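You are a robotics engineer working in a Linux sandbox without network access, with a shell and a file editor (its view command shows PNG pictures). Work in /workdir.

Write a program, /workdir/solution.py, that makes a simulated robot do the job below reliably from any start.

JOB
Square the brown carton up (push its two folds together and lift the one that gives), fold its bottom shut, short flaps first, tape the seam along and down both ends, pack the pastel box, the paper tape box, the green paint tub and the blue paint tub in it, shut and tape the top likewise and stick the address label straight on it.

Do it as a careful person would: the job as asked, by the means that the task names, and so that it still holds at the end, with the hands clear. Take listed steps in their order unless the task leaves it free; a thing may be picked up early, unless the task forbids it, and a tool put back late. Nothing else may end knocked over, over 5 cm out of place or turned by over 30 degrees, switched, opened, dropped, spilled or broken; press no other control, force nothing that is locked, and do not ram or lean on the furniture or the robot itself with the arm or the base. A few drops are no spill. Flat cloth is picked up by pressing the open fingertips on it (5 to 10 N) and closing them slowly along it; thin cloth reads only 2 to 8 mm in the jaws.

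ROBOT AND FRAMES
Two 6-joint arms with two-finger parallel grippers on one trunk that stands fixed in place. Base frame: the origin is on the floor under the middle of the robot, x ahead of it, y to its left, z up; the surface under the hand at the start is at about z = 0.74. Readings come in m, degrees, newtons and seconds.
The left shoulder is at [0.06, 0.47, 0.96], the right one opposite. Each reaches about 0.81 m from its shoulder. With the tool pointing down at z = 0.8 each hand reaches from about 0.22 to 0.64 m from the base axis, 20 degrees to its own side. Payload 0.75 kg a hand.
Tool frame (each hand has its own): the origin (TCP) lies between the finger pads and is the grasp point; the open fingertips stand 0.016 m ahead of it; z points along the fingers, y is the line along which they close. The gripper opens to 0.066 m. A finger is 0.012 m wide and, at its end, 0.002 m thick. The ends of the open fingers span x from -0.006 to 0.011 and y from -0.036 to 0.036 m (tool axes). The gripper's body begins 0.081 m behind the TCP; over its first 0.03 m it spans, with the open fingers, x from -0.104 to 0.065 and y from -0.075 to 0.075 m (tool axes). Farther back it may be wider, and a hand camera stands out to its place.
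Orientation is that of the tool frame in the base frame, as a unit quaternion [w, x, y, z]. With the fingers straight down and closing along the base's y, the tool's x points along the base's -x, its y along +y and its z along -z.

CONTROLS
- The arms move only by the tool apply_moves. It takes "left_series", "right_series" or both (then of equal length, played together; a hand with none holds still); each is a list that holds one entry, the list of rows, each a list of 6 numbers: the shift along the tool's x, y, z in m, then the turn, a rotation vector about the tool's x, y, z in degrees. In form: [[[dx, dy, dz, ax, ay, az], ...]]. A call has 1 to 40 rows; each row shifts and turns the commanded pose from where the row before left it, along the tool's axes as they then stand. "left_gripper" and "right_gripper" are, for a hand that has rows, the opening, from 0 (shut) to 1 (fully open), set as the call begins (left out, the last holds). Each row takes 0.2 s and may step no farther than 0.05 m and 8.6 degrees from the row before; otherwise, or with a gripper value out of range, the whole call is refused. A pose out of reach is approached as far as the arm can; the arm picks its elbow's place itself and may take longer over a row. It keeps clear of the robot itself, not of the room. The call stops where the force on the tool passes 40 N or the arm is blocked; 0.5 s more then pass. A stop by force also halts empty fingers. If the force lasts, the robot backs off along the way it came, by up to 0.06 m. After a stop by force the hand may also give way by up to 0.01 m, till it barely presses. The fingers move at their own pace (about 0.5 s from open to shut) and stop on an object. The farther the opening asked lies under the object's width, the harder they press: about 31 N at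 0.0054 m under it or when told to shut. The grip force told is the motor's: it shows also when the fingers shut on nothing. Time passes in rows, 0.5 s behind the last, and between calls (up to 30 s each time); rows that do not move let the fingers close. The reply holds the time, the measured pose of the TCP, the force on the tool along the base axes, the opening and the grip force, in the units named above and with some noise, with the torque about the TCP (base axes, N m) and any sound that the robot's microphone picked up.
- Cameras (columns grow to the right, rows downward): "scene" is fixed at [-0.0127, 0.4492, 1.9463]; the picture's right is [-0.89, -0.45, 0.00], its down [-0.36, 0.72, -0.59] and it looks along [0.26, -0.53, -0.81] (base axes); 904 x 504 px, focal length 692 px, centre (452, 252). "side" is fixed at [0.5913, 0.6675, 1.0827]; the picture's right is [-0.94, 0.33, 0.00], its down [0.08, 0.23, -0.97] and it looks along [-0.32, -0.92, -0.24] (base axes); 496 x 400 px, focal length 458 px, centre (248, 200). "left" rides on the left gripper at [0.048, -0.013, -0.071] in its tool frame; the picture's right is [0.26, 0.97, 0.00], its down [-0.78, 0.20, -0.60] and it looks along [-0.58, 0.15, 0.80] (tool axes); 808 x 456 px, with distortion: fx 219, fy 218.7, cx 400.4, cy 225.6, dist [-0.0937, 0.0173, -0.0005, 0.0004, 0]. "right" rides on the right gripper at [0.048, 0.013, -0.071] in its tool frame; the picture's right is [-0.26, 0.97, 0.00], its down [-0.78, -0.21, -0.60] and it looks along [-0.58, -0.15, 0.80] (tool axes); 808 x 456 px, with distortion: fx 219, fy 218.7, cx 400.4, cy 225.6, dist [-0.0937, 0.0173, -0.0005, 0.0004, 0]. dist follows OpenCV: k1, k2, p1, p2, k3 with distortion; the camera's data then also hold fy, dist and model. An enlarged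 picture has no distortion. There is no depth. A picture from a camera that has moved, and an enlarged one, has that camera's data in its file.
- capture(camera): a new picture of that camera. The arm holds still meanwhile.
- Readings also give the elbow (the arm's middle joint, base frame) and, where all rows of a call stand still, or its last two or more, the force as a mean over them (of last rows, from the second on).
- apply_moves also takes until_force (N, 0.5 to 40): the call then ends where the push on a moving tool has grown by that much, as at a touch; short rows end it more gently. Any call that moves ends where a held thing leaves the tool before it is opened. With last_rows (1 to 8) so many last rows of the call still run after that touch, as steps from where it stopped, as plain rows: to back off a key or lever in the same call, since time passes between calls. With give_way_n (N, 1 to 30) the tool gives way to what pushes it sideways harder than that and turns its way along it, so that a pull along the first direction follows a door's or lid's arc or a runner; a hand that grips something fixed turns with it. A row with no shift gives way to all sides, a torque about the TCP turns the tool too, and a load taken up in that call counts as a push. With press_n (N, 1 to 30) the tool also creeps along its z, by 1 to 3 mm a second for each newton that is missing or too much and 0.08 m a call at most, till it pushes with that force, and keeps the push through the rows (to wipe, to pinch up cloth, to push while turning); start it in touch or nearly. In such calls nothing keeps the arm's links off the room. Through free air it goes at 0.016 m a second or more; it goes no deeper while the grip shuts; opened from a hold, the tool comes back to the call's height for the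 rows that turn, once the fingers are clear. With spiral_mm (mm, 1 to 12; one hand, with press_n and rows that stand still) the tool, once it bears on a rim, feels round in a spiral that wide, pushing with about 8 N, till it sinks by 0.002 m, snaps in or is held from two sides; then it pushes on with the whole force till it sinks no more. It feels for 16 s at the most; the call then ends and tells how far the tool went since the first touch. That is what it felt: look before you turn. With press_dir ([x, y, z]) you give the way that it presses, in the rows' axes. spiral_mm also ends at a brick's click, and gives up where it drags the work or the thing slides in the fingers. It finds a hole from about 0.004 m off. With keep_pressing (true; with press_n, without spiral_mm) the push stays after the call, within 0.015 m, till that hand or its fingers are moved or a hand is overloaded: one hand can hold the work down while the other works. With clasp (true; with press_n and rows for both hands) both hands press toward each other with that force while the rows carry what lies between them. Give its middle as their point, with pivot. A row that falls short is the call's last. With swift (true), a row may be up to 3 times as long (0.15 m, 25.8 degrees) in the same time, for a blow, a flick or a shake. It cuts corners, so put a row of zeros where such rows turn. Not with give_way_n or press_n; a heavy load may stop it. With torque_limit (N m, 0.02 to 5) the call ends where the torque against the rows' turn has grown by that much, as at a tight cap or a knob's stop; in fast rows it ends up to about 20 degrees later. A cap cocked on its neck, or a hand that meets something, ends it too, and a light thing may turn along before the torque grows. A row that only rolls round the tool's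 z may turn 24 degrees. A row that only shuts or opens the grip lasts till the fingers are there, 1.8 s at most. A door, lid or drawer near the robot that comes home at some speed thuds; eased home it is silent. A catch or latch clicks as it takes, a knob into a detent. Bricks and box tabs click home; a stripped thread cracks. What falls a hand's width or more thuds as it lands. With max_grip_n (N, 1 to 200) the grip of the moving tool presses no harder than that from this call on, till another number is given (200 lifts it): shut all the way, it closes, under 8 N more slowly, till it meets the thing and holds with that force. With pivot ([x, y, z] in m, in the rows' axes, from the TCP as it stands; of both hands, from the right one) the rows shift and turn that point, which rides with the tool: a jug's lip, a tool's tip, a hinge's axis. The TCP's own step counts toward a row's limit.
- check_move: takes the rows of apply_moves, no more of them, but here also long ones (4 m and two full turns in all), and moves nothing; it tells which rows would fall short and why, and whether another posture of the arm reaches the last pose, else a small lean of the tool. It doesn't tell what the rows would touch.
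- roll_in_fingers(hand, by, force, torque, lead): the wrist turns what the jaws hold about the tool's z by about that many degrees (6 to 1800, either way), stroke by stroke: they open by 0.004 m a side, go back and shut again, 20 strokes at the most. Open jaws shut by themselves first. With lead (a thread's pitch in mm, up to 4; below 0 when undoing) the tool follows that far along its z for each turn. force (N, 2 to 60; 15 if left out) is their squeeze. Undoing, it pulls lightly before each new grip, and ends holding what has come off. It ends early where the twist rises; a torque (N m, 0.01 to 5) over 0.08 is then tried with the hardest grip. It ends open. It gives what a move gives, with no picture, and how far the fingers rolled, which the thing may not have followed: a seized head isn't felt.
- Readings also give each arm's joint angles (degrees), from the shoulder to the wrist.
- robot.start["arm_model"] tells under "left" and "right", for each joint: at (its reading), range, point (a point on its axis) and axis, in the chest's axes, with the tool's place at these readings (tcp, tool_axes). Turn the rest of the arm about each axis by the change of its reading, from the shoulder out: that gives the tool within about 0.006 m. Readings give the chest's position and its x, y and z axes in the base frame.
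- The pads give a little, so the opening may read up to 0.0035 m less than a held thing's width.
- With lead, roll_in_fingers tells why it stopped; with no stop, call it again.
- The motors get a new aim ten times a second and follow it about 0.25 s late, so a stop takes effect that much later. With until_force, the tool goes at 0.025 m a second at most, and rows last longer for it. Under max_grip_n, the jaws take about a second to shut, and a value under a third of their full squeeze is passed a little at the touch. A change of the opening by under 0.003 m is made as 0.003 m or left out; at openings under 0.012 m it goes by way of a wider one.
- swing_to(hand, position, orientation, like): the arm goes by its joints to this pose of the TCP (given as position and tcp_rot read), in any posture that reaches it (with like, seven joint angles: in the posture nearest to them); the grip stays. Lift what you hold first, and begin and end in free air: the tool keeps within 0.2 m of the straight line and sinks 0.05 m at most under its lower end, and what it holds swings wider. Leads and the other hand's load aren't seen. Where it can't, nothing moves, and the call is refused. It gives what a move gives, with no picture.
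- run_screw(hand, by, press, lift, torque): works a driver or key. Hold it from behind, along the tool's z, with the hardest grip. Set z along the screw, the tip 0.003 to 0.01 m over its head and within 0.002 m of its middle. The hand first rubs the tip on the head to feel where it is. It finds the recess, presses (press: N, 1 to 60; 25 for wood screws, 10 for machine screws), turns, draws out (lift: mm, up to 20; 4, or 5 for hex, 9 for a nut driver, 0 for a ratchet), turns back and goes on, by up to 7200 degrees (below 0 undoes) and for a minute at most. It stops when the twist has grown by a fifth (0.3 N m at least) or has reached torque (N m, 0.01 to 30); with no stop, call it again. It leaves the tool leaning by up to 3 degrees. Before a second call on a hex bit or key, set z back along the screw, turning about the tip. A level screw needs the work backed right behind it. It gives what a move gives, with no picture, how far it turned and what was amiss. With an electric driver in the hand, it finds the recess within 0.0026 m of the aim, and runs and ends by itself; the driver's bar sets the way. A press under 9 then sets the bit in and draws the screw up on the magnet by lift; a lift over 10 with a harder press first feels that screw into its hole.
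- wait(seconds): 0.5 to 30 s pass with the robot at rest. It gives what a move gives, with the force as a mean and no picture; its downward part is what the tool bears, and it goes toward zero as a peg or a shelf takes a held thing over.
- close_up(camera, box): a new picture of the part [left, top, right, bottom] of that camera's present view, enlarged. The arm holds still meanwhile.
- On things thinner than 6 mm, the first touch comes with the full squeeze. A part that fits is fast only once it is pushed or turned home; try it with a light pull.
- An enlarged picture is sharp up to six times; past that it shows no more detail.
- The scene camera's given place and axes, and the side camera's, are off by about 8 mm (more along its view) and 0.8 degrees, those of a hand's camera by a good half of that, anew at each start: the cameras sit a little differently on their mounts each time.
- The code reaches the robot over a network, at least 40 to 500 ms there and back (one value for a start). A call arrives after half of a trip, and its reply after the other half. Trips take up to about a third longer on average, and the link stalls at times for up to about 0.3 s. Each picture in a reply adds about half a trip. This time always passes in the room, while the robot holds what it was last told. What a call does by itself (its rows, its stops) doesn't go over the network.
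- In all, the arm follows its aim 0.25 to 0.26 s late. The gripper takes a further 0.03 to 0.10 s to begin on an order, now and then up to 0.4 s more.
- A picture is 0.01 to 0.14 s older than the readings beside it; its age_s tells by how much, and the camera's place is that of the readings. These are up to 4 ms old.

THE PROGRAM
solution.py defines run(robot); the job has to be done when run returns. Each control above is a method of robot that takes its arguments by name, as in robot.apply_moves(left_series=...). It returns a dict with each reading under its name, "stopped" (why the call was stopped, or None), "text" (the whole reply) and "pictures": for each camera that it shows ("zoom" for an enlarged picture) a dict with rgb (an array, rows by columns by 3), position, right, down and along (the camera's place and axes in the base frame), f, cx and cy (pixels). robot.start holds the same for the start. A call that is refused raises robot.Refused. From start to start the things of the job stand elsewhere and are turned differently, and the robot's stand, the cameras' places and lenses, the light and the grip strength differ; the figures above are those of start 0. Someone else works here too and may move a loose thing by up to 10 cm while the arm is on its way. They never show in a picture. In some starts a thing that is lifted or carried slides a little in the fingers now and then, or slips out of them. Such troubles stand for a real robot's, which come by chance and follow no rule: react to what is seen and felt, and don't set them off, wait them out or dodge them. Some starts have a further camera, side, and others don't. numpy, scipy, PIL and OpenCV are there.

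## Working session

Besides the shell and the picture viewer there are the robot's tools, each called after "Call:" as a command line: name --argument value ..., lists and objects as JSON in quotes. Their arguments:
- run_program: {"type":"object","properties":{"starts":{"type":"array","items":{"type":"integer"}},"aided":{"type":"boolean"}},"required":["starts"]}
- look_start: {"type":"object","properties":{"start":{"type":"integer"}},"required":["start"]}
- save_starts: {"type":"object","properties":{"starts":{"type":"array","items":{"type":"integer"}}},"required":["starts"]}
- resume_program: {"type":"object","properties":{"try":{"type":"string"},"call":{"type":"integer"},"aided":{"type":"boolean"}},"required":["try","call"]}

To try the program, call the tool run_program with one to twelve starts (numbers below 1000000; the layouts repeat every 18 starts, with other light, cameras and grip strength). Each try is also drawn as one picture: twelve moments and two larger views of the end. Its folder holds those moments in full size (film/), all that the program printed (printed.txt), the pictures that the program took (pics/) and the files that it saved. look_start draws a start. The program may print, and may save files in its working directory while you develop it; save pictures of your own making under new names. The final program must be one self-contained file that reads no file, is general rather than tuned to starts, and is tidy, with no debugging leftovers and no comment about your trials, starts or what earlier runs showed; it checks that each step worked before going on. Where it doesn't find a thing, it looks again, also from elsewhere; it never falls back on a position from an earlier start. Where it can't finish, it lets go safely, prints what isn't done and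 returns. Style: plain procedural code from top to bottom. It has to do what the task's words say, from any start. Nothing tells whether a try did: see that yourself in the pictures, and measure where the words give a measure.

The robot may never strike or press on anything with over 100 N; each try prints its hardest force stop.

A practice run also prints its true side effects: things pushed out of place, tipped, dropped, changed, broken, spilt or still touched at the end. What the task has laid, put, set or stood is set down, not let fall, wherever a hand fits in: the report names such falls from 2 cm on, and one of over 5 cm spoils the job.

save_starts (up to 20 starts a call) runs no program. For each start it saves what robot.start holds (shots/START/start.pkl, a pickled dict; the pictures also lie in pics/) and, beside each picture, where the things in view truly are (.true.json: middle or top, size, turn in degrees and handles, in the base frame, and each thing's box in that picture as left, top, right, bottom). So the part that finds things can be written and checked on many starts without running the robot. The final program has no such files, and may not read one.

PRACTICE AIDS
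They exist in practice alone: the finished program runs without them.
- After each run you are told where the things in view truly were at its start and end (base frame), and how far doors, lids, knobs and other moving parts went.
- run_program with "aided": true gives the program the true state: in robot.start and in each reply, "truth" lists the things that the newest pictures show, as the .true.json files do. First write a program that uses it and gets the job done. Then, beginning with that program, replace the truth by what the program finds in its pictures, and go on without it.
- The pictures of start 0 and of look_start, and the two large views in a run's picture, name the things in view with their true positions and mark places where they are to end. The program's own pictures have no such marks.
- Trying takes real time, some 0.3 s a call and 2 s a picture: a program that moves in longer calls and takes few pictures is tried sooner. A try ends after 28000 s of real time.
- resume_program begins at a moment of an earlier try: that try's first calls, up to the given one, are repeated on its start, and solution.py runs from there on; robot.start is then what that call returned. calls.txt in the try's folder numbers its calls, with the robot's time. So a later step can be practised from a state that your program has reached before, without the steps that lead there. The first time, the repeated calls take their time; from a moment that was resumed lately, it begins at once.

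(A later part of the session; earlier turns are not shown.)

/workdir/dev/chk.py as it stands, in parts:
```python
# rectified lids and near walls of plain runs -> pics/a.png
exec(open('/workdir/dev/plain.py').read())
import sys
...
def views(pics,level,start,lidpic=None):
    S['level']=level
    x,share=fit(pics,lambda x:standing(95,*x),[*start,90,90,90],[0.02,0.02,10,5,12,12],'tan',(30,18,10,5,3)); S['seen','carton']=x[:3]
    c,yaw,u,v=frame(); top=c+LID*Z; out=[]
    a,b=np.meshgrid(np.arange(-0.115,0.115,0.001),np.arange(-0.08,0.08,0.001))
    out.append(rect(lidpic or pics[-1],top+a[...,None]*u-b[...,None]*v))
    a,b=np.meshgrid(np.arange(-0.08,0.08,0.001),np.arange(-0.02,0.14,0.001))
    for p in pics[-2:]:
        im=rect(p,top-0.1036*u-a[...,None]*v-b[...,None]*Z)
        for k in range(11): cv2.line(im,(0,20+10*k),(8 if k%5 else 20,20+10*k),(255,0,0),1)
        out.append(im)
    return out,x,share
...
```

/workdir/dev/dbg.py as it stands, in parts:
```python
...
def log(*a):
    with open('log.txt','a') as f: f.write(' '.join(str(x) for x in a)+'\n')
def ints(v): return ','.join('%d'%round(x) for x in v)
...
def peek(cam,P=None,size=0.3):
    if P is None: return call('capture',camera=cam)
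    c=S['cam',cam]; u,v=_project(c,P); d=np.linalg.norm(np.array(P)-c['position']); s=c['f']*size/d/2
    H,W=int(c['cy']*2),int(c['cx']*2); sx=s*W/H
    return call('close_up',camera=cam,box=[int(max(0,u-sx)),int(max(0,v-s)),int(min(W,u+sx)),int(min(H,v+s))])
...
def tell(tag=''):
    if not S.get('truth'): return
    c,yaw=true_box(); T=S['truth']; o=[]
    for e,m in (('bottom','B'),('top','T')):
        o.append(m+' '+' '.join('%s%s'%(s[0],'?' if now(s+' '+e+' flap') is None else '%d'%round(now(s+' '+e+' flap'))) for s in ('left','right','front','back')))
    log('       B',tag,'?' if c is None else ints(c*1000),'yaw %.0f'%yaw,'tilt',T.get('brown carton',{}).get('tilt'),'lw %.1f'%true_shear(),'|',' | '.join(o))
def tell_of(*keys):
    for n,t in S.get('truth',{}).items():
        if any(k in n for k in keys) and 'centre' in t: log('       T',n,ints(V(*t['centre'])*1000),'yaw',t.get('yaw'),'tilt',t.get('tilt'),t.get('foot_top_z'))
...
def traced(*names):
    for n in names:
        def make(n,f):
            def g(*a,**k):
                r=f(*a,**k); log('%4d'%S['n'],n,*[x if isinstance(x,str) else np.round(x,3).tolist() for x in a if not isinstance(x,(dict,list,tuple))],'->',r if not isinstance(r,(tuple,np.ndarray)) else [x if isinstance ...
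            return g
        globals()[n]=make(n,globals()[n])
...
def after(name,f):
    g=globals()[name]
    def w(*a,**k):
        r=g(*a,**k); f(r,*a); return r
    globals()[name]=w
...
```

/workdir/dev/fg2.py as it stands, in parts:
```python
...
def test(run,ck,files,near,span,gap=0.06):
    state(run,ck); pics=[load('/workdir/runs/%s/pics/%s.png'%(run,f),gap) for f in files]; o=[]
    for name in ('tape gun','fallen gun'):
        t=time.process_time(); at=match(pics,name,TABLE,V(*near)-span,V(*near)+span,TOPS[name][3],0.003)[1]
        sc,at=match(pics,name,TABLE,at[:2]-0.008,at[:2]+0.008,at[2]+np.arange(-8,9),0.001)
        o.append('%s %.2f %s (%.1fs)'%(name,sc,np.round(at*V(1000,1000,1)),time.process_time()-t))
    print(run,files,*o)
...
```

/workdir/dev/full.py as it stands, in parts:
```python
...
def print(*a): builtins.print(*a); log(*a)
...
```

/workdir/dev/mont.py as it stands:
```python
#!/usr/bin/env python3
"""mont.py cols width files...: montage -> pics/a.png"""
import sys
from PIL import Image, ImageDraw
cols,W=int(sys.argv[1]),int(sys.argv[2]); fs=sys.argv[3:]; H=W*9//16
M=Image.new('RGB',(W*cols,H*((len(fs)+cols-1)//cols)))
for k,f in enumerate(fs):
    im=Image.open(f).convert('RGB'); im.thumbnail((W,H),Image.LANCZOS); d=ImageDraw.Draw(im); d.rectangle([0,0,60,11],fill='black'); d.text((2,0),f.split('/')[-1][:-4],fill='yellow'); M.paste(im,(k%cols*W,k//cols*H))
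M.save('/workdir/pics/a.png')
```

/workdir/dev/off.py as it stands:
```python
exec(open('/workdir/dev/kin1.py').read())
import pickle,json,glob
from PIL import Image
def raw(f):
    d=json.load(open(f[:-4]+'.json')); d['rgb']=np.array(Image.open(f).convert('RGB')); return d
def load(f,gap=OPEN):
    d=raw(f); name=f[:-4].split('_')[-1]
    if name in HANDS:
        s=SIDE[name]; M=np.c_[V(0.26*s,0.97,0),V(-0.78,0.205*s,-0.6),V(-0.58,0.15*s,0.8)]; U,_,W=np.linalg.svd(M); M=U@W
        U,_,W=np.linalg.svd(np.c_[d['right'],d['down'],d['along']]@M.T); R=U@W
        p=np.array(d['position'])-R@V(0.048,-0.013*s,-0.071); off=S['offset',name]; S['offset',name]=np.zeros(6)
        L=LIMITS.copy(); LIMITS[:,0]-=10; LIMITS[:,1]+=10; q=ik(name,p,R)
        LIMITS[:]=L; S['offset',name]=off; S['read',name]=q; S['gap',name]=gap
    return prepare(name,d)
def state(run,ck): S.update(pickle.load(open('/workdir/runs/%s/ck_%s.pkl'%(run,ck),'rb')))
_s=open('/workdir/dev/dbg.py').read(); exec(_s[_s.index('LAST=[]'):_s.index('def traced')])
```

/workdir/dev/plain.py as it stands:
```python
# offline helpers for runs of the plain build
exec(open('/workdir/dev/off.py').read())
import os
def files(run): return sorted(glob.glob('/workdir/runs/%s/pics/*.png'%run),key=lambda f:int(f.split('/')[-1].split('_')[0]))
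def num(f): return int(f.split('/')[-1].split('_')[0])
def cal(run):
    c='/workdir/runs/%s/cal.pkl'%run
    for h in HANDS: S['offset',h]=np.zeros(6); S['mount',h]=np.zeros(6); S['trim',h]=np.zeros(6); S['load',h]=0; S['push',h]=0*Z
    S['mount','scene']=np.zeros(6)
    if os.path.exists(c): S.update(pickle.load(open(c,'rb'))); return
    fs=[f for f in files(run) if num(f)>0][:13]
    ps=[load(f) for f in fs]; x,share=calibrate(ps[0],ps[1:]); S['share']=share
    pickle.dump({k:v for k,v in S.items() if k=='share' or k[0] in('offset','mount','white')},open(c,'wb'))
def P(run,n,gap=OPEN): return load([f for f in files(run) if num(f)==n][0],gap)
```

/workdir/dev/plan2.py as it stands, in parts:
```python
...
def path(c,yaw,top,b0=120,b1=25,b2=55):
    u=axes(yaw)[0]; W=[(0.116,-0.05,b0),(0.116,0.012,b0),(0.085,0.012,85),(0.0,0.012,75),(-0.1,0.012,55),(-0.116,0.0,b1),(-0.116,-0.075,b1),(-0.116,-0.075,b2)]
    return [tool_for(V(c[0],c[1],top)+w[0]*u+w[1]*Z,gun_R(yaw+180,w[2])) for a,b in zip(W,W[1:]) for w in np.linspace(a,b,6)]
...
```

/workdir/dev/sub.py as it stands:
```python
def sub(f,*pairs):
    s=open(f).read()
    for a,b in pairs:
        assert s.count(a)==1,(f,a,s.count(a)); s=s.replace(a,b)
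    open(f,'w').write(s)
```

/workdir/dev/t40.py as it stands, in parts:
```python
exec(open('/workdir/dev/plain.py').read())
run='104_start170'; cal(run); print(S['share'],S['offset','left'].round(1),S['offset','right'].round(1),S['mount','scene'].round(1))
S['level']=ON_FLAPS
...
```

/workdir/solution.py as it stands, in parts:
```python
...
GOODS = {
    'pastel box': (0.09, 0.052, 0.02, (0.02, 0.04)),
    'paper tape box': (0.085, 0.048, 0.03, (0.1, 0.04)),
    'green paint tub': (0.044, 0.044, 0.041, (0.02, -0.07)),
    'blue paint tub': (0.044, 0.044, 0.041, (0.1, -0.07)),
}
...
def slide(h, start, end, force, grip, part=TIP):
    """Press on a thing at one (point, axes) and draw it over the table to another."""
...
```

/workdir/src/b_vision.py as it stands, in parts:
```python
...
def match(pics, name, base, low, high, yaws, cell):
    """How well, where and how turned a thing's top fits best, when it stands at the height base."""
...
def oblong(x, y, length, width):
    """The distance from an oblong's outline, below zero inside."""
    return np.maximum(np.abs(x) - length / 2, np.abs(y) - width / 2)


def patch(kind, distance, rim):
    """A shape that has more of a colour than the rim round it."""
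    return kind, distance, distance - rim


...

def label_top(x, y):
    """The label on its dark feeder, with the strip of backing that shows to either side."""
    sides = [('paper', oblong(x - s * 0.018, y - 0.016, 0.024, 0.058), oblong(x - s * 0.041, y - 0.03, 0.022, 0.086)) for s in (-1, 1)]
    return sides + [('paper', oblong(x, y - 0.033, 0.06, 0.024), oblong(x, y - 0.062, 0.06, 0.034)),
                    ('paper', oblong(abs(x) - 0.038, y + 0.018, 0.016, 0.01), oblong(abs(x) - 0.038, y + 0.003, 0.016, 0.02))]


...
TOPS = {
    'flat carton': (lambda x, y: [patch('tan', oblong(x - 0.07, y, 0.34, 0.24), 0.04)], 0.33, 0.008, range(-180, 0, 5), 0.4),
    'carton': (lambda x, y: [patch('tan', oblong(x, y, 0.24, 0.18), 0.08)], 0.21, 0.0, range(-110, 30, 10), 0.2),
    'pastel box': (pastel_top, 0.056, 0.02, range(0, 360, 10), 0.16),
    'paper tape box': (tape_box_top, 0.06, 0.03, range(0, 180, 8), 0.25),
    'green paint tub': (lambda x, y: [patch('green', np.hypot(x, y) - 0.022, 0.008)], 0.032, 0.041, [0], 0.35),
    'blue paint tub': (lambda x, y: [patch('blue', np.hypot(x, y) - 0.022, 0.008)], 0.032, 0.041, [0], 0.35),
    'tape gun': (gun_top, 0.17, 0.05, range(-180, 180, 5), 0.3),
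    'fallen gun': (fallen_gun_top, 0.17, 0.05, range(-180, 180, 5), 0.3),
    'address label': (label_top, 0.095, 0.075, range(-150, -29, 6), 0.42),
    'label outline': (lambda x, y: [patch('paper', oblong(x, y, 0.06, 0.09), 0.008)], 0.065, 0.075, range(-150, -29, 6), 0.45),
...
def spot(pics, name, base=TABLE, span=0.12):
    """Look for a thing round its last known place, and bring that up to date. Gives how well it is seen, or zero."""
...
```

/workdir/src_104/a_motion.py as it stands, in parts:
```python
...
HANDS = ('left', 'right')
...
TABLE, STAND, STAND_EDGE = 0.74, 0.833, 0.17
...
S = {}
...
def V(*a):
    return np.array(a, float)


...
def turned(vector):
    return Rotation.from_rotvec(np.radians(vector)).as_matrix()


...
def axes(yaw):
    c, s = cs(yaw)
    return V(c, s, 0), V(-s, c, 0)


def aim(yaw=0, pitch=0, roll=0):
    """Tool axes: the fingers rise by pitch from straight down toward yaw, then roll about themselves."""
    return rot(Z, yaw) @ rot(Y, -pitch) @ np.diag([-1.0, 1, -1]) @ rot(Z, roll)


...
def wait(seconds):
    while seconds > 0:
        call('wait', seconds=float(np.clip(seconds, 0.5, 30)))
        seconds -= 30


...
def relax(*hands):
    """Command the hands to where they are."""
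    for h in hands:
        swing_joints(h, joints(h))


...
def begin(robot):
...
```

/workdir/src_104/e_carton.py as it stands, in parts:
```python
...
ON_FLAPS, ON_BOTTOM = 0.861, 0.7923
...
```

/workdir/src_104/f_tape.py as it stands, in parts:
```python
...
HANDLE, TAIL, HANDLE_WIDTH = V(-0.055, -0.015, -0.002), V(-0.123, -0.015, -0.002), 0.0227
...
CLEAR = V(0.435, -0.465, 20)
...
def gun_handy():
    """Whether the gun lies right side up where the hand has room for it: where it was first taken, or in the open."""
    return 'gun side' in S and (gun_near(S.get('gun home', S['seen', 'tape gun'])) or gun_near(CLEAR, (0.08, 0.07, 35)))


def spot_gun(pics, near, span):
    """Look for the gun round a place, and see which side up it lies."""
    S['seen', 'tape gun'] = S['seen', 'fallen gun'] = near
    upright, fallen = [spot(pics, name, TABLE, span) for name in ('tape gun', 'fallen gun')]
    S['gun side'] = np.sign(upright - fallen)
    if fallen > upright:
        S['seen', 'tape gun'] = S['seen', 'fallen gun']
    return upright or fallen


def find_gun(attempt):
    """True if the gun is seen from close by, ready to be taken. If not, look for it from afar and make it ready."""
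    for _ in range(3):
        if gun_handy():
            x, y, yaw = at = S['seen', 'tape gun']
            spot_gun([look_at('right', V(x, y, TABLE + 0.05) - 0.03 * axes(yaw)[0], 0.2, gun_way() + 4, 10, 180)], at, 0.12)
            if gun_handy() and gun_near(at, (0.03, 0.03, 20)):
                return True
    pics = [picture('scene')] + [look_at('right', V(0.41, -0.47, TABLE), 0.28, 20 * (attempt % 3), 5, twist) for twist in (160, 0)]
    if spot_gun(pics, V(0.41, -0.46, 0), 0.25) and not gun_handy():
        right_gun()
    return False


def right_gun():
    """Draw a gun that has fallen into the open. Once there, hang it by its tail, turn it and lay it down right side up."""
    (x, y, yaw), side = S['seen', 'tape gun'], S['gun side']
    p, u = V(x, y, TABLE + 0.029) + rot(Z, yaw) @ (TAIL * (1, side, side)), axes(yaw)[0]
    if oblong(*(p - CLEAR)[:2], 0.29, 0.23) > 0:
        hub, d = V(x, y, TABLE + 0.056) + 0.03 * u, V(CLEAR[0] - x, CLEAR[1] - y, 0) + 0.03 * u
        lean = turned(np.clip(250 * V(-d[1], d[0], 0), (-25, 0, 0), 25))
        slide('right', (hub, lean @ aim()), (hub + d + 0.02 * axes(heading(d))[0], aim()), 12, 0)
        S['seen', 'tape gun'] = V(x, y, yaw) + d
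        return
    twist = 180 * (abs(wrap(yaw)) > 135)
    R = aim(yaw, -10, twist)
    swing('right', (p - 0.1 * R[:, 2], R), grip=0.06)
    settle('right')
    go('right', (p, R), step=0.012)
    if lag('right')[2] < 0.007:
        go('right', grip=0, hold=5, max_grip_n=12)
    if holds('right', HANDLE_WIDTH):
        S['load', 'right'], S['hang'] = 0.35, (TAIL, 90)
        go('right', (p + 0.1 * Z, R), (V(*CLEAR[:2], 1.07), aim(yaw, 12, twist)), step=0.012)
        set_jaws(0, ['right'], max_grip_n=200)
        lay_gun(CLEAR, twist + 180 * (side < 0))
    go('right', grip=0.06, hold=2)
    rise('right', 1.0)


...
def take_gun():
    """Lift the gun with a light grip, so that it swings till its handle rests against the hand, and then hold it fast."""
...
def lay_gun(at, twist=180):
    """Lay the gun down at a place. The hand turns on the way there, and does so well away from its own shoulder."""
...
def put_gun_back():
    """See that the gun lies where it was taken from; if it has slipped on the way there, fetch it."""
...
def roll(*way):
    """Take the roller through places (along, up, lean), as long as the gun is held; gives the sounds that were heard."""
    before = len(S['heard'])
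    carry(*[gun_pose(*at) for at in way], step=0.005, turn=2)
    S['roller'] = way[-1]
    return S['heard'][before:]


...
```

View /workdir/pics/a.png

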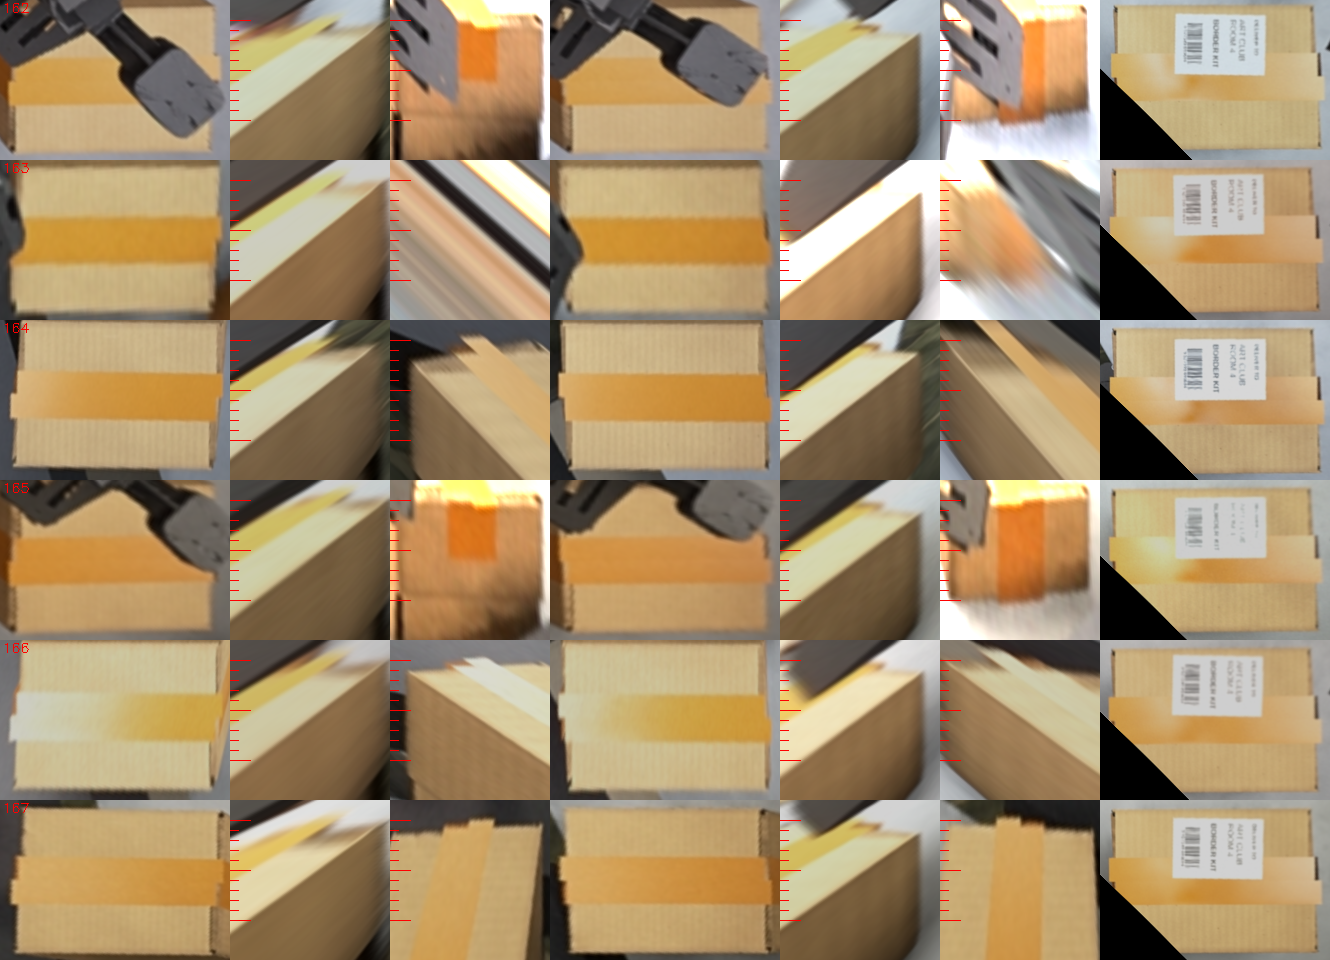

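View /workdir/pics/b.png

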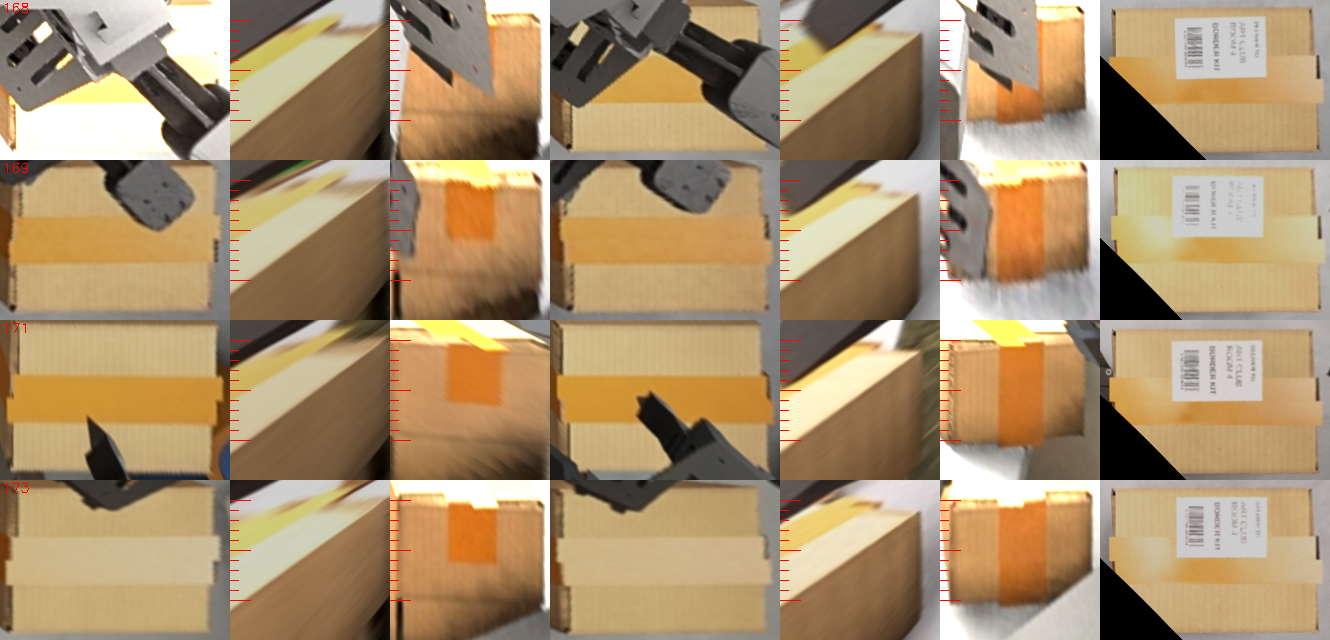

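```bash
cd /workdir && sed -i 's/for p in pics\[-2:\]:/for p in pics[::2]:/' dev/chk.py && grep -n "def slide" -A22 src/*.py | cut -d- -f2- ; cat > dev/t43.py <<'E'
exec(open('/workdir/dev/plain.py').read())
def edge_top(x,y): return [patch('tan', oblong(x - 0.02, y, 0.12, 0.044), 0.015), patch('blue', oblong(x + 0.1, y, 0.07, 0.026), 0.02)]
def three(pics,near,span):
    o=[]
    for name in('tape gun','fallen gun','gun on edge','e2'):
        at=match(pics,name,TABLE,near-span,near+span,TOPS[name][3],0.003)[1]
        s,at=match(pics,name,TABLE,at[:2]-0.008,at[:2]+0.008,at[2]+np.arange(-8,9),0.001); o.append('%s %.2f %s'%(name[:4],s,ints(at*V(1e3,1e3,1))))
    return ' | '.join(o)
TOPS['gun on edge']=(edge_top,0.16,0.08,range(-180,180,8),0.3)
TOPS['e2']=(edge_top,0.16,0.06,range(-180,180,8),0.3)
run='104_start172'; cal(run)
for ns in((315,317,319),(320,322,324),(325,327,329)): print(ns,three([P(run,n) for n in ns],V(0.41,-0.46),0.25))
print(three([P(run,314)],V(0.41,-0.5),0.12))
for run in('104_start162','104_start163','104_start164','104_start166','104_start171','104_start170'):
    cal(run); fs=files(run); kind=''.join(f.split('_')[-1][0] for f in fs); n=[num(f) for f in fs]
    ks=[k for k in range(20,len(fs)-3) if kind[k:k+3]=='srr' and n[k+2]-n[k]<=8 and n[k]>200 and kind[k-2]=='l']
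    k=ks[0]; print(run,n[k:k+3],three([load(f) for f in fs[k:k+3] if 1],V(0.41,-0.46),0.25))
E
python3 dev/t43.py
```

```text
src/c_goods.py:162:def slide(h, start, end, force, grip, part=TIP):
163-    """Press on a thing at one (point, axes) and draw it over the table to another."""
164-    swing(h, drawn_in(h, *put(V(*start[0][:2], carry_height()), start[1])), grip=grip)
165-    go(h, put(start[0] + 0.012 * Z, start[1], part))
166-    settle(h)
167-    go(h, put(*start, part), step=0.005)
168-    S['push', h] = -force * Z
169-    go(h)
170-    go(h, put(*end, part), step=0.008, turn=2)
171-    S['push', h] = 0 * Z
172-    shift(h, 0.04 * Z, step=0.01)
173-    rise(h, carry_height())
174-
175-
176-def pull_clear(h, name):
177-    """Draw a box that is hemmed in to where the hand has more room."""
178-    (length, width, height, _), at = GOODS[name], S['seen', name]
179-    rim = solid(V(-length, -width, 0) / 2, length * X, width * Y, 0.004 * Z)[0] @ rot(Z, at[2]).T + V(*at[:2], TABLE)
180-    top = V(*at[:2], TABLE + height)
181-    steps = [size * axes(way)[0] for size in (0.025, 0.045) for way in range(0, 360, 30)]
182-    step = max(steps, key=lambda d: min(plan_grip(name, at + d)[0], clearance(rim + d, name), 0.015))
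183-    R = aim(0, -15) if top[0] < 0.27 else aim(heading(top - shoulder(h)), reach_pitch(h, top + step))
184-    slide(h, (top, R), (top + step, R), 5, 0)
(315, 317, 319) tape 0.16 324,-489,19 | fall 0.22 305,-454,34 | gun  0.36 367,-488,21 | e2 0.32 342,-496,20
(320, 322, 324) tape 0.17 313,-505,15 | fall 0.22 311,-464,49 | gun  0.36 367,-488,22 | e2 0.32 365,-490,19
(325, 327, 329) tape 0.16 311,-502,14 | fall 0.20 310,-470,48 | gun  0.35 367,-487,22 | e2 0.33 363,-502,13
tape 0.03 302,-522,165 | fall 0.06 340,-541,-154 | gun  0.49 352,-497,21 | e2 0.47 339,-501,21
104_start162 [412, 416, 419] tape 0.38 460,-596,4 | fall 0.24 455,-585,21 | gun  0.33 426,-517,35 | e2 0.31 436,-538,36
104_start163 [465, 469, 472] tape 0.46 367,-470,20 | fall 0.25 359,-456,30 | gun  0.31 377,-364,55 | e2 0.31 374,-388,56
104_start164 [280, 282, 288] tape 0.40 446,-519,7 | fall 0.19 444,-511,27 | gun  0.21 448,-535,6 | e2 0.26 444,-537,-2
104_start166 [545, 549, 552] tape 0.46 394,-572,5 | fall 0.25 327,-532,55 | gun  0.33 436,-433,49 | e2 0.32 422,-469,50
104_start171 [449, 453, 456] tape 0.41 472,-493,10 | fall 0.23 468,-486,29 | gun  0.28 467,-448,4 | e2 0.29 477,-493,3Traceback (most recent call last):
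  File "/workdir/dev/t43.py", line 17, in <module>
    k=ks[0]; print(run,n[k:k+3],three([load(f) for f in fs[k:k+3] if 1],V(0.41,-0.46),0.25))
      ~~^^^
IndexError: list index out of range
```

```bash
cd /workdir && cat dev/mk.py && python3 - <<'E'
import sys; sys.path.insert(0,'dev')
from sub import sub
sub('src/b_vision.py',
('''def label_top(x, y):''','''def gun_edge_top(x, y):
    """The gun standing on the rim of its roll."""
    return [patch('tan', oblong(x - 0.02, y, 0.12, 0.044), 0.015), patch('blue', oblong(x + 0.1, y, 0.07, 0.026), 0.02)]


def label_top(x, y):'''),
("""    'address label': (label_top""","""    'gun on edge': (gun_edge_top, 0.16, 0.08, range(-180, 180, 8), 0.25),
    'address label': (label_top"""))
sub('src/f_tape.py',
("S['seen', 'tape gun'] = S['seen', 'fallen gun'] = near","S['seen', 'tape gun'] = S['seen', 'fallen gun'] = S['seen', 'gun on edge'] = near"),
("""    if spot_gun(pics, V(0.41, -0.46, 0), 0.25) and not gun_handy():
        right_gun()
    return False
""","""    if spot_gun(pics, V(0.41, -0.46, 0), 0.25):
        if not gun_handy():
            right_gun()
    elif spot(pics, 'gun on edge', TABLE, 0.25):
        topple_gun()
    return False


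def leaning(d):
    \"\"\"Axes for a hand that reaches into a corner, d short of the open, and keeps its body out of it.\"\"\"
    return turned(np.clip(250 * V(-d[1], d[0], 0), (-25, 0, 0), 25)) @ aim()


def topple_gun():
    \"\"\"Push a gun that has come to stand on edge over onto its side, toward the open.\"\"\"
    x, y, yaw = S['seen', 'gun on edge']
    p, v, d = V(x, y, TABLE + 0.07), axes(yaw)[1], V(CLEAR[0] - x, CLEAR[1] - y, 0)
    v = v if d @ v > 0 else -v
    slide('right', (p - 0.06 * v, leaning(d + 0.06 * v)), (p + 0.04 * v, leaning(d)), 0, 0)
"""),
("""        lean = turned(np.clip(250 * V(-d[1], d[0], 0), (-25, 0, 0), 25))
        slide('right', (hub, lean @ aim()),""","""        slide('right', (hub, leaning(d)),"""))
E
cat > dev/t44.py <<'E'
exec(open('/workdir/dev/plain.py').read())
run='104_start172'; cal(run); S['level']=ON_FLAPS
spot_gun([P(run,298)],V(0.42,-0.52,0),0.12); print(S['seen','tape gun'])
S['gun home']=S['seen','tape gun'].copy(); S['seen','carton']=V(0.318,-0.117,-16); S['seen','address label']=V(0.574,0.093,-66)
for n in GOODS: S['seen',n]=V(*GOODS[n][3],90)
S.update(heard=[],taken={},n=269,t=701.2,step=5,long=0,hang=(HANDLE,50)); S['seen','flat carton']=V(0.35,-0.1,-90)
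for h in HANDS: S['order',h]=S['goal',h]=np.zeros(6)
d=raw(files(run)[2] if 'scene' in files(run)[2] else [f for f in files(run) if 'scene' in f][0]); S['cam','scene']={k:(np.array(v) if isinstance(v,list) else v) for k,v in d.items() if k!='rgb'}
pickle.dump(dict(S),open('/workdir/runs/%s/ck_x.pkl'%run,'wb'))
E
python3 dev/t44.py; cat > dev/ge1.py <<'E'
traced('find_gun','topple_gun','right_gun','take_gun')
after('topple_gun',lambda r:(peek('scene',V(0.4,-0.5,0.78),0.45),tell_of('gun')))
after('right_gun',lambda r:(peek('scene',V(0.4,-0.5,0.78),0.45),tell_of('gun')))
after('lay_gun',lambda r,*a:(peek('scene',V(0.4,-0.5,0.78),0.45),tell_of('gun')))
@guarded
def run(robot):
    begin(robot); wait(0.5); relax(*HANDS); log('home',S['gun home'])
    take_gun(); lay_gun(S['gun home']); put_gun_back(); tell()
E
python3 dev/mk.py ge1 104_start172 x
```

```text
#!/usr/bin/env python3
"""mk.py exp [run ck]...: solution.py = src/*.py + dev/dbg.py + dev/exp.py; several states may be embedded"""
import sys,pickle,base64,zlib,glob
res={}
for r,ck in zip(sys.argv[2::2],sys.argv[3::2]):
    run=glob.glob('/workdir/runs/%s*'%(r if '_' in r else r.zfill(3)+'_'))[0]
    raw=open(run+'/ck_%s.pkl'%ck,'rb').read(); st=pickle.loads(raw); res[st['t']]=base64.b64encode(zlib.compress(raw)).decode()
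    print('resume try',run.split('/')[-1],'call',st['n'],'t',st['t'])
src='RESUME=%r\n'%res+'\n\n'.join(open(f).read() for f in sorted(glob.glob('/workdir/src/*.py')))+open('/workdir/dev/dbg.py').read()+open('/workdir/dev/%s.py'%sys.argv[1]).read()
compile(src,'s','exec')
open('/workdir/solution.py','w').write(src)
[ 0.436 -0.474  8.   ]
resume try 104_start172 call 269 t 701.2
```

Call:
resume_program --try "104_start172" --call 269 --aided true

```text
start 172: the program ran to its end; ended at 1070 s after 161 calls; force stops 1, the hardest at 40 N; side effects: kit paint green is still touched; kit paint blue is still touched; kit pastels is still touched; kit tapes is still touched; picture: runs/105_start172/film.png
truly, at the start (base frame, m): brown carton middle [0.438, -0.145, 0.742], turned -101.0 degrees; pastel box middle [0.456, 0.055, 0.75], turned 62.0 degrees; brown carton inside top [0.394, -0.136, 0.813], turned -101.0 degrees; paper tape box middle [0.381, 0.2, 0.755], turned -26.0 degrees; green paint tub middle [0.259, 0.043, 0.76], turned 146.0 degrees; blue paint tub middle [0.269, 0.198, 0.76], turned -92.0 degrees; address label middle [0.574, 0.093, 0.815], turned -66.0 degrees; brown carton left bottom flap middle [0.363, -0.1, 0.748], turned to 0.0 degrees (shut 90.0, open 0.0); brown carton front bottom flap middle [0.353, -0.128, 0.742], turned to 0.0 degrees (shut 90.0, open 0.0); green brush pen cap middle [0.267, 0.29, 0.768], turned -90.0 degrees; brown carton left wall middle [0.444, -0.115, 0.748], turned to 2.0 degrees (shut 90.0, open 0.0); brown carton back bottom flap middle [0.326, -0.266, 0.751], turned to 0.0 degrees (shut 90.0, open 0.0); orange brush pen cap middle [0.267, 0.33, 0.768], turned -90.0 degrees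; brown carton back wall middle [0.411, -0.282, 0.751], turned to 178.0 degrees (shut 90.0, open 0.0); pillar knob middle [0.472, 0.3, 0.765], turned -90.0 degrees; brown carton left top flap middle [0.525, -0.131, 0.748], turned to 0.0 degrees (shut 90.0, open 0.0)
truly, at the end (base frame, m): brown carton middle [0.298, -0.186, 0.861], turned -16.0 degrees; pastel box middle [0.023, 0.04, 0.843], turned 90.0 degrees; brown carton inside top [0.318, -0.117, 0.906], turned -16.0 degrees; paper tape box middle [0.103, 0.038, 0.848], turned -90.0 degrees; green paint tub middle [0.022, -0.071, 0.853], turned 121.0 degrees; blue paint tub middle [0.103, -0.074, 0.853], turned -131.0 degrees; address label middle [0.574, 0.093, 0.815], turned -66.0 degrees; brown carton back bottom flap middle [0.336, -0.077, 0.935], turned to 51.1 degrees (shut 90.0, open 0.0); brown carton left bottom flap middle [0.256, -0.102, 0.902], turned to 99.9 degrees (shut 90.0, open 0.0); blue tape gun middle [0.437, -0.471, 0.769], turned 8.0 degrees; brown carton left wall middle [0.223, -0.09, 0.861], turned to 87.2 degrees (shut 90.0, open 0.0); brown carton back wall middle [0.344, -0.05, 0.861], turned to 92.8 degrees (shut 90.0, open 0.0); brown carton front bottom flap middle [0.306, -0.159, 0.934], turned to 52.4 degrees (shut 90.0, open 0.0); brown carton right bottom flap middle [0.386, -0.135, 0.902], turned to 100.0 degrees (shut 90.0, open 0.0); brown carton left top flap middle [0.223, -0.09, 0.779], turned to 0.0 degrees (shut 90.0, open 0.0); brown carton back top flap middle [0.343, -0.05, 0.775], turned to 0.7 degrees (shut 90.0, open 0.0)
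truly, parts that move: brown carton left bottom flap turns from 90 (shut) to 0 (open) degrees: 0 at the start, 0 to 164.2 on the way, 99.9 at the end; brown carton front bottom flap turns from 90 (shut) to 0 (open) degrees: 0 at the start, -0.2 to 89.2 on the way, 52.4 at the end; brown carton left wall turns from 90 (shut) to 0 (open) degrees: 2 at the start, 2 to 133.5 on the way, 87.2 at the end; brown carton back bottom flap turns from 90 (shut) to 0 (open) degrees: 0 at the start, 0 to 87.3 on the way, 51.1 at the end; brown carton back wall turns from 90 (shut) to 0 (open) degrees: 178 at the start, 46.5 to 178 on the way, 92.8 at the end; brown carton left top flap turns from 90 (shut) to 0 (open) degrees: 0 at the start, 0 to 0 on the way, 0 at the end; brown carton back top flap turns from 90 (shut) to 0 (open) degrees: 0 at the start, 0 to 1.2 on the way, 0.7 at the end; brown carton front top flap turns from 90 (shut) to 0 (open) degrees: 0 at the start, -0.3 to 0.8 on the way, 0.2 at the end
```

```bash
cd /workdir; cut -c1-150 runs/105_start172/log.txt | grep -v "fit 0\.[5-9]" | head -120; rm -f pics/a.png; python3 dev/mont.py 4 400 $(ls runs/105_start172/pics/*zoom.png)
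```

```text
home [ 0.436 -0.474  8.   ]
 274   match tape gun 0.04 352,-518,4 err 27,-11,-17
 279   match tape gun 0.17 313,-506,15 err -12,1,-6
 279   match gun on edge 0.36 366,-489,22 
 286 topple_gun -> None
       T blue tape gun 334,-542,789 yaw -21.0 tilt 90 [0.676, 0.903]
 287 find_gun 0 -> False
 292   match tape gun 0.23 336,-529,-45 err 2,13,-24
 292   match gun on edge 0.35 337,-544,-45 
 299 topple_gun -> None
       T blue tape gun 413,-474,789 yaw -35.0 tilt 90 [0.676, 0.903]
 300 find_gun 1 -> False
 305   match tape gun 0.17 411,-473,-40 err -2,1,-5
 305   match gun on edge 0.40 431,-490,-32 
 307 >> apply_moves stopped in row 8 (right hand): the force on the tool passed its limit at 40 N (the readings are from
 315 topple_gun -> None
       T blue tape gun 470,-402,789 yaw -23.0 tilt 90 [0.676, 0.903]
 316 find_gun 2 -> False
 321   match tape gun 0.22 468,-402,-26 err -2,0,-3
 321   match gun on edge 0.42 486,-408,-14 
 328 topple_gun -> None
       T blue tape gun 434,-531,769 yaw -38.0 tilt 0 [0.74, 0.798]
 329 find_gun 3 -> False
 334   match tape gun 0.63 428,-533,-39 err -6,-2,-1
       T blue tape gun 448,-460,769 yaw 20.0 tilt 0 [0.74, 0.798]
 348 right_gun -> None
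       T blue tape gun 448,-460,769 yaw 20.0 tilt 0 [0.74, 0.798]
 349 find_gun 4 -> False
 351   match tape gun 0.67 443,-462,21 err -5,-2,1
 351 find_gun 5 -> True
 358 take_gun -> None
 362 >> apply_moves stopped in row 3 (right hand): the held thing left the tool; the commanded pose is now the measured 
       T blue tape gun 447,-522,769 yaw 7.0 tilt 0 [0.74, 0.798]
 370   match tape gun 0.58 441,-523,6 err -6,-1,-1
 372   match tape gun 0.67 442,-524,8 err -5,-2,1
 372 find_gun 0 -> True
 375   match tape gun 0.66 441,-525,8 err -6,-3,1
 375 find_gun 0 -> True
 380 >> apply_moves stopped in row 11 (right hand): the held thing left the tool; the commanded pose is now the measured
       T blue tape gun 455,-538,769 yaw 4.0 tilt 0 [0.74, 0.798]
 392   match tape gun 0.45 448,-539,2 err -7,-1,-2
 397   match tape gun 0.64 448,-539,2 err -7,-1,-2
       T blue tape gun 450,-461,769 yaw 20.0 tilt 0 [0.74, 0.798]
 411 right_gun -> None
       T blue tape gun 450,-461,769 yaw 20.0 tilt 0 [0.74, 0.798]
 412 find_gun 1 -> False
 414   match tape gun 0.63 444,-463,21 err -6,-2,1
 414 find_gun 2 -> True
 421 take_gun -> None
       T blue tape gun 437,-471,769 yaw 8.0 tilt 0 [0.74, 0.798]
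 430   match tape gun 0.66 432,-473,9 err -5,-2,1
 430 find_gun 1 -> True
       B  321,-118,861 yaw -16 tilt 90 lw 87.2 | B l100 r100 f52 b51 | T l0 r? f? b1
END call 430 t 1069
```

View /workdir/pics/a.png

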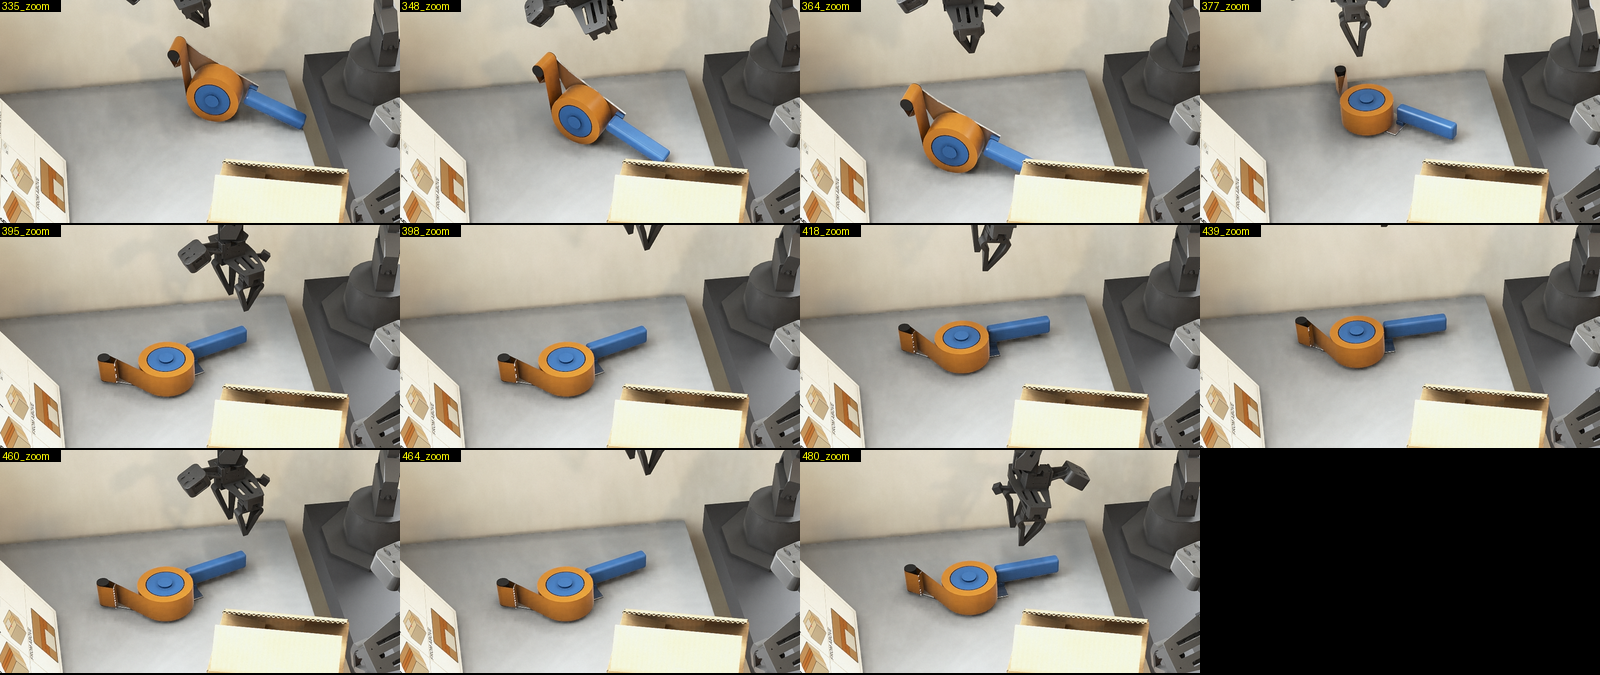

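```bash
cd /workdir && python3 - <<'E'
import sys; sys.path.insert(0,'dev')
from sub import sub
sub('src/f_tape.py',
('''    """Push a gun that has come to stand on edge over onto its side, toward the open."""
    x, y, yaw = S['seen', 'gun on edge']
    p, v, d = V(x, y, TABLE + 0.07), axes(yaw)[1], V(CLEAR[0] - x, CLEAR[1] - y, 0)
    v = v if d @ v > 0 else -v
    slide('right', (p - 0.06 * v, leaning(d + 0.06 * v)), (p + 0.04 * v, leaning(d)), 0, 0)
''','''    """Tip a gun that has come to stand on edge onto its side, by drawing the top of its roll toward the open."""
    x, y, yaw = S['seen', 'gun on edge']
    u, v = axes(yaw)
    top, d = V(x, y, TABLE + 0.102) + 0.015 * u, V(CLEAR[0] - x, CLEAR[1] - y, 0)
    v = v if d @ v > 0 else -v
    slide('right', (top + 0.004 * v, leaning(d)), (top + 0.07 * v, leaning(d)), 6, 0)
'''))
E
python3 dev/mk.py ge1 104_start172 x
```

```text
resume try 104_start172 call 269 t 701.2
```

Call:
resume_program --try "104_start172" --call 269 --aided true

```text
start 172: the program ran to its end; ended at 812 s after 50 calls; force stops 0; side effects: kit paint green is still touched; kit paint blue is still touched; kit pastels is still touched; kit tapes is still touched; picture: runs/106_start172/film.png
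truly, at the start (base frame, m): brown carton middle [0.438, -0.145, 0.742], turned -101.0 degrees; pastel box middle [0.456, 0.055, 0.75], turned 62.0 degrees; brown carton inside top [0.394, -0.136, 0.813], turned -101.0 degrees; paper tape box middle [0.381, 0.2, 0.755], turned -26.0 degrees; green paint tub middle [0.259, 0.043, 0.76], turned 146.0 degrees; blue paint tub middle [0.269, 0.198, 0.76], turned -92.0 degrees; address label middle [0.574, 0.093, 0.815], turned -66.0 degrees; brown carton left bottom flap middle [0.363, -0.1, 0.748], turned to 0.0 degrees (shut 90.0, open 0.0); brown carton front bottom flap middle [0.353, -0.128, 0.742], turned to 0.0 degrees (shut 90.0, open 0.0); green brush pen cap middle [0.267, 0.29, 0.768], turned -90.0 degrees; brown carton left wall middle [0.444, -0.115, 0.748], turned to 2.0 degrees (shut 90.0, open 0.0); brown carton back bottom flap middle [0.326, -0.266, 0.751], turned to 0.0 degrees (shut 90.0, open 0.0); orange brush pen cap middle [0.267, 0.33, 0.768], turned -90.0 degrees; brown carton back wall middle [0.411, -0.282, 0.751], turned to 178.0 degrees (shut 90.0, open 0.0); pillar knob middle [0.472, 0.3, 0.765], turned -90.0 degrees; brown carton left top flap middle [0.525, -0.131, 0.748], turned to 0.0 degrees (shut 90.0, open 0.0)
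truly, at the end (base frame, m): brown carton middle [0.298, -0.186, 0.861], turned -16.0 degrees; pastel box middle [0.023, 0.04, 0.843], turned 90.0 degrees; brown carton inside top [0.318, -0.117, 0.906], turned -16.0 degrees; paper tape box middle [0.103, 0.038, 0.848], turned -90.0 degrees; green paint tub middle [0.022, -0.071, 0.853], turned 121.0 degrees; blue paint tub middle [0.103, -0.074, 0.853], turned -131.0 degrees; address label middle [0.574, 0.093, 0.815], turned -66.0 degrees; brown carton back bottom flap middle [0.336, -0.077, 0.935], turned to 51.1 degrees (shut 90.0, open 0.0); brown carton left bottom flap middle [0.256, -0.102, 0.902], turned to 99.9 degrees (shut 90.0, open 0.0); blue tape gun middle [0.439, -0.471, 0.769], turned 8.0 degrees; brown carton left wall middle [0.223, -0.09, 0.861], turned to 87.2 degrees (shut 90.0, open 0.0); brown carton back wall middle [0.344, -0.05, 0.861], turned to 92.8 degrees (shut 90.0, open 0.0); brown carton front bottom flap middle [0.306, -0.159, 0.934], turned to 52.4 degrees (shut 90.0, open 0.0); brown carton right bottom flap middle [0.386, -0.135, 0.902], turned to 100.0 degrees (shut 90.0, open 0.0); brown carton left top flap middle [0.223, -0.09, 0.779], turned to 0.0 degrees (shut 90.0, open 0.0); brown carton back top flap middle [0.343, -0.05, 0.775], turned to 0.7 degrees (shut 90.0, open 0.0)
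truly, parts that move: brown carton left bottom flap turns from 90 (shut) to 0 (open) degrees: 0 at the start, 0 to 99.9 on the way, 99.9 at the end; brown carton front bottom flap turns from 90 (shut) to 0 (open) degrees: 0 at the start, 0 to 52.4 on the way, 52.4 at the end; brown carton left wall turns from 90 (shut) to 0 (open) degrees: 2 at the start, 2 to 87.2 on the way, 87.2 at the end; brown carton back bottom flap turns from 90 (shut) to 0 (open) degrees: 0 at the start, 0 to 51.1 on the way, 51.1 at the end; brown carton back wall turns from 90 (shut) to 0 (open) degrees: 178 at the start, 92.8 to 178 on the way, 92.8 at the end; brown carton left top flap turns from 90 (shut) to 0 (open) degrees: 0 at the start, 0 to 0 on the way, 0 at the end; brown carton right bottom flap turns from 90 (shut) to 0 (open) degrees: 100 at the start, 100 to 100 on the way, 100 at the end; brown carton back top flap turns from 90 (shut) to 0 (open) degrees: 0.7 at the start, 0.7 to 0.7 on the way, 0.7 at the end
```

```bash
cd /workdir; cut -c1-150 runs/106_start172/log.txt | grep -v "fit 0\.[5-9]" | head -120; rm -f pics/a.png; python3 dev/mont.py 4 400 $(ls runs/106_start172/pics/*zoom.png)
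```

```text
home [ 0.436 -0.474  8.   ]
 274   match tape gun 0.03 351,-518,4 err 26,-11,-17
 279   match tape gun 0.17 313,-506,15 err -12,1,-6
 279   match gun on edge 0.36 366,-489,22 
 287 topple_gun -> None
       T blue tape gun 348,-598,769 yaw 16.0 tilt 0 [0.74, 0.798]
 288 find_gun 0 -> False
 293   match tape gun 0.54 341,-597,11 err -7,1,-5
 301 right_gun -> None
       T blue tape gun 481,-448,769 yaw 17.0 tilt 0 [0.74, 0.798]
 302 find_gun 1 -> False
 304   match tape gun 0.60 475,-450,18 err -6,-2,1
 304 find_gun 2 -> True
 310 take_gun -> None
       T blue tape gun 439,-471,769 yaw 8.0 tilt 0 [0.74, 0.798]
 319   match tape gun 0.68 434,-473,9 err -5,-2,1
 319 find_gun 0 -> True
       B  321,-118,861 yaw -16 tilt 90 lw 87.2 | B l100 r100 f52 b51 | T l0 r? f? b1
END call 319 t 811
```

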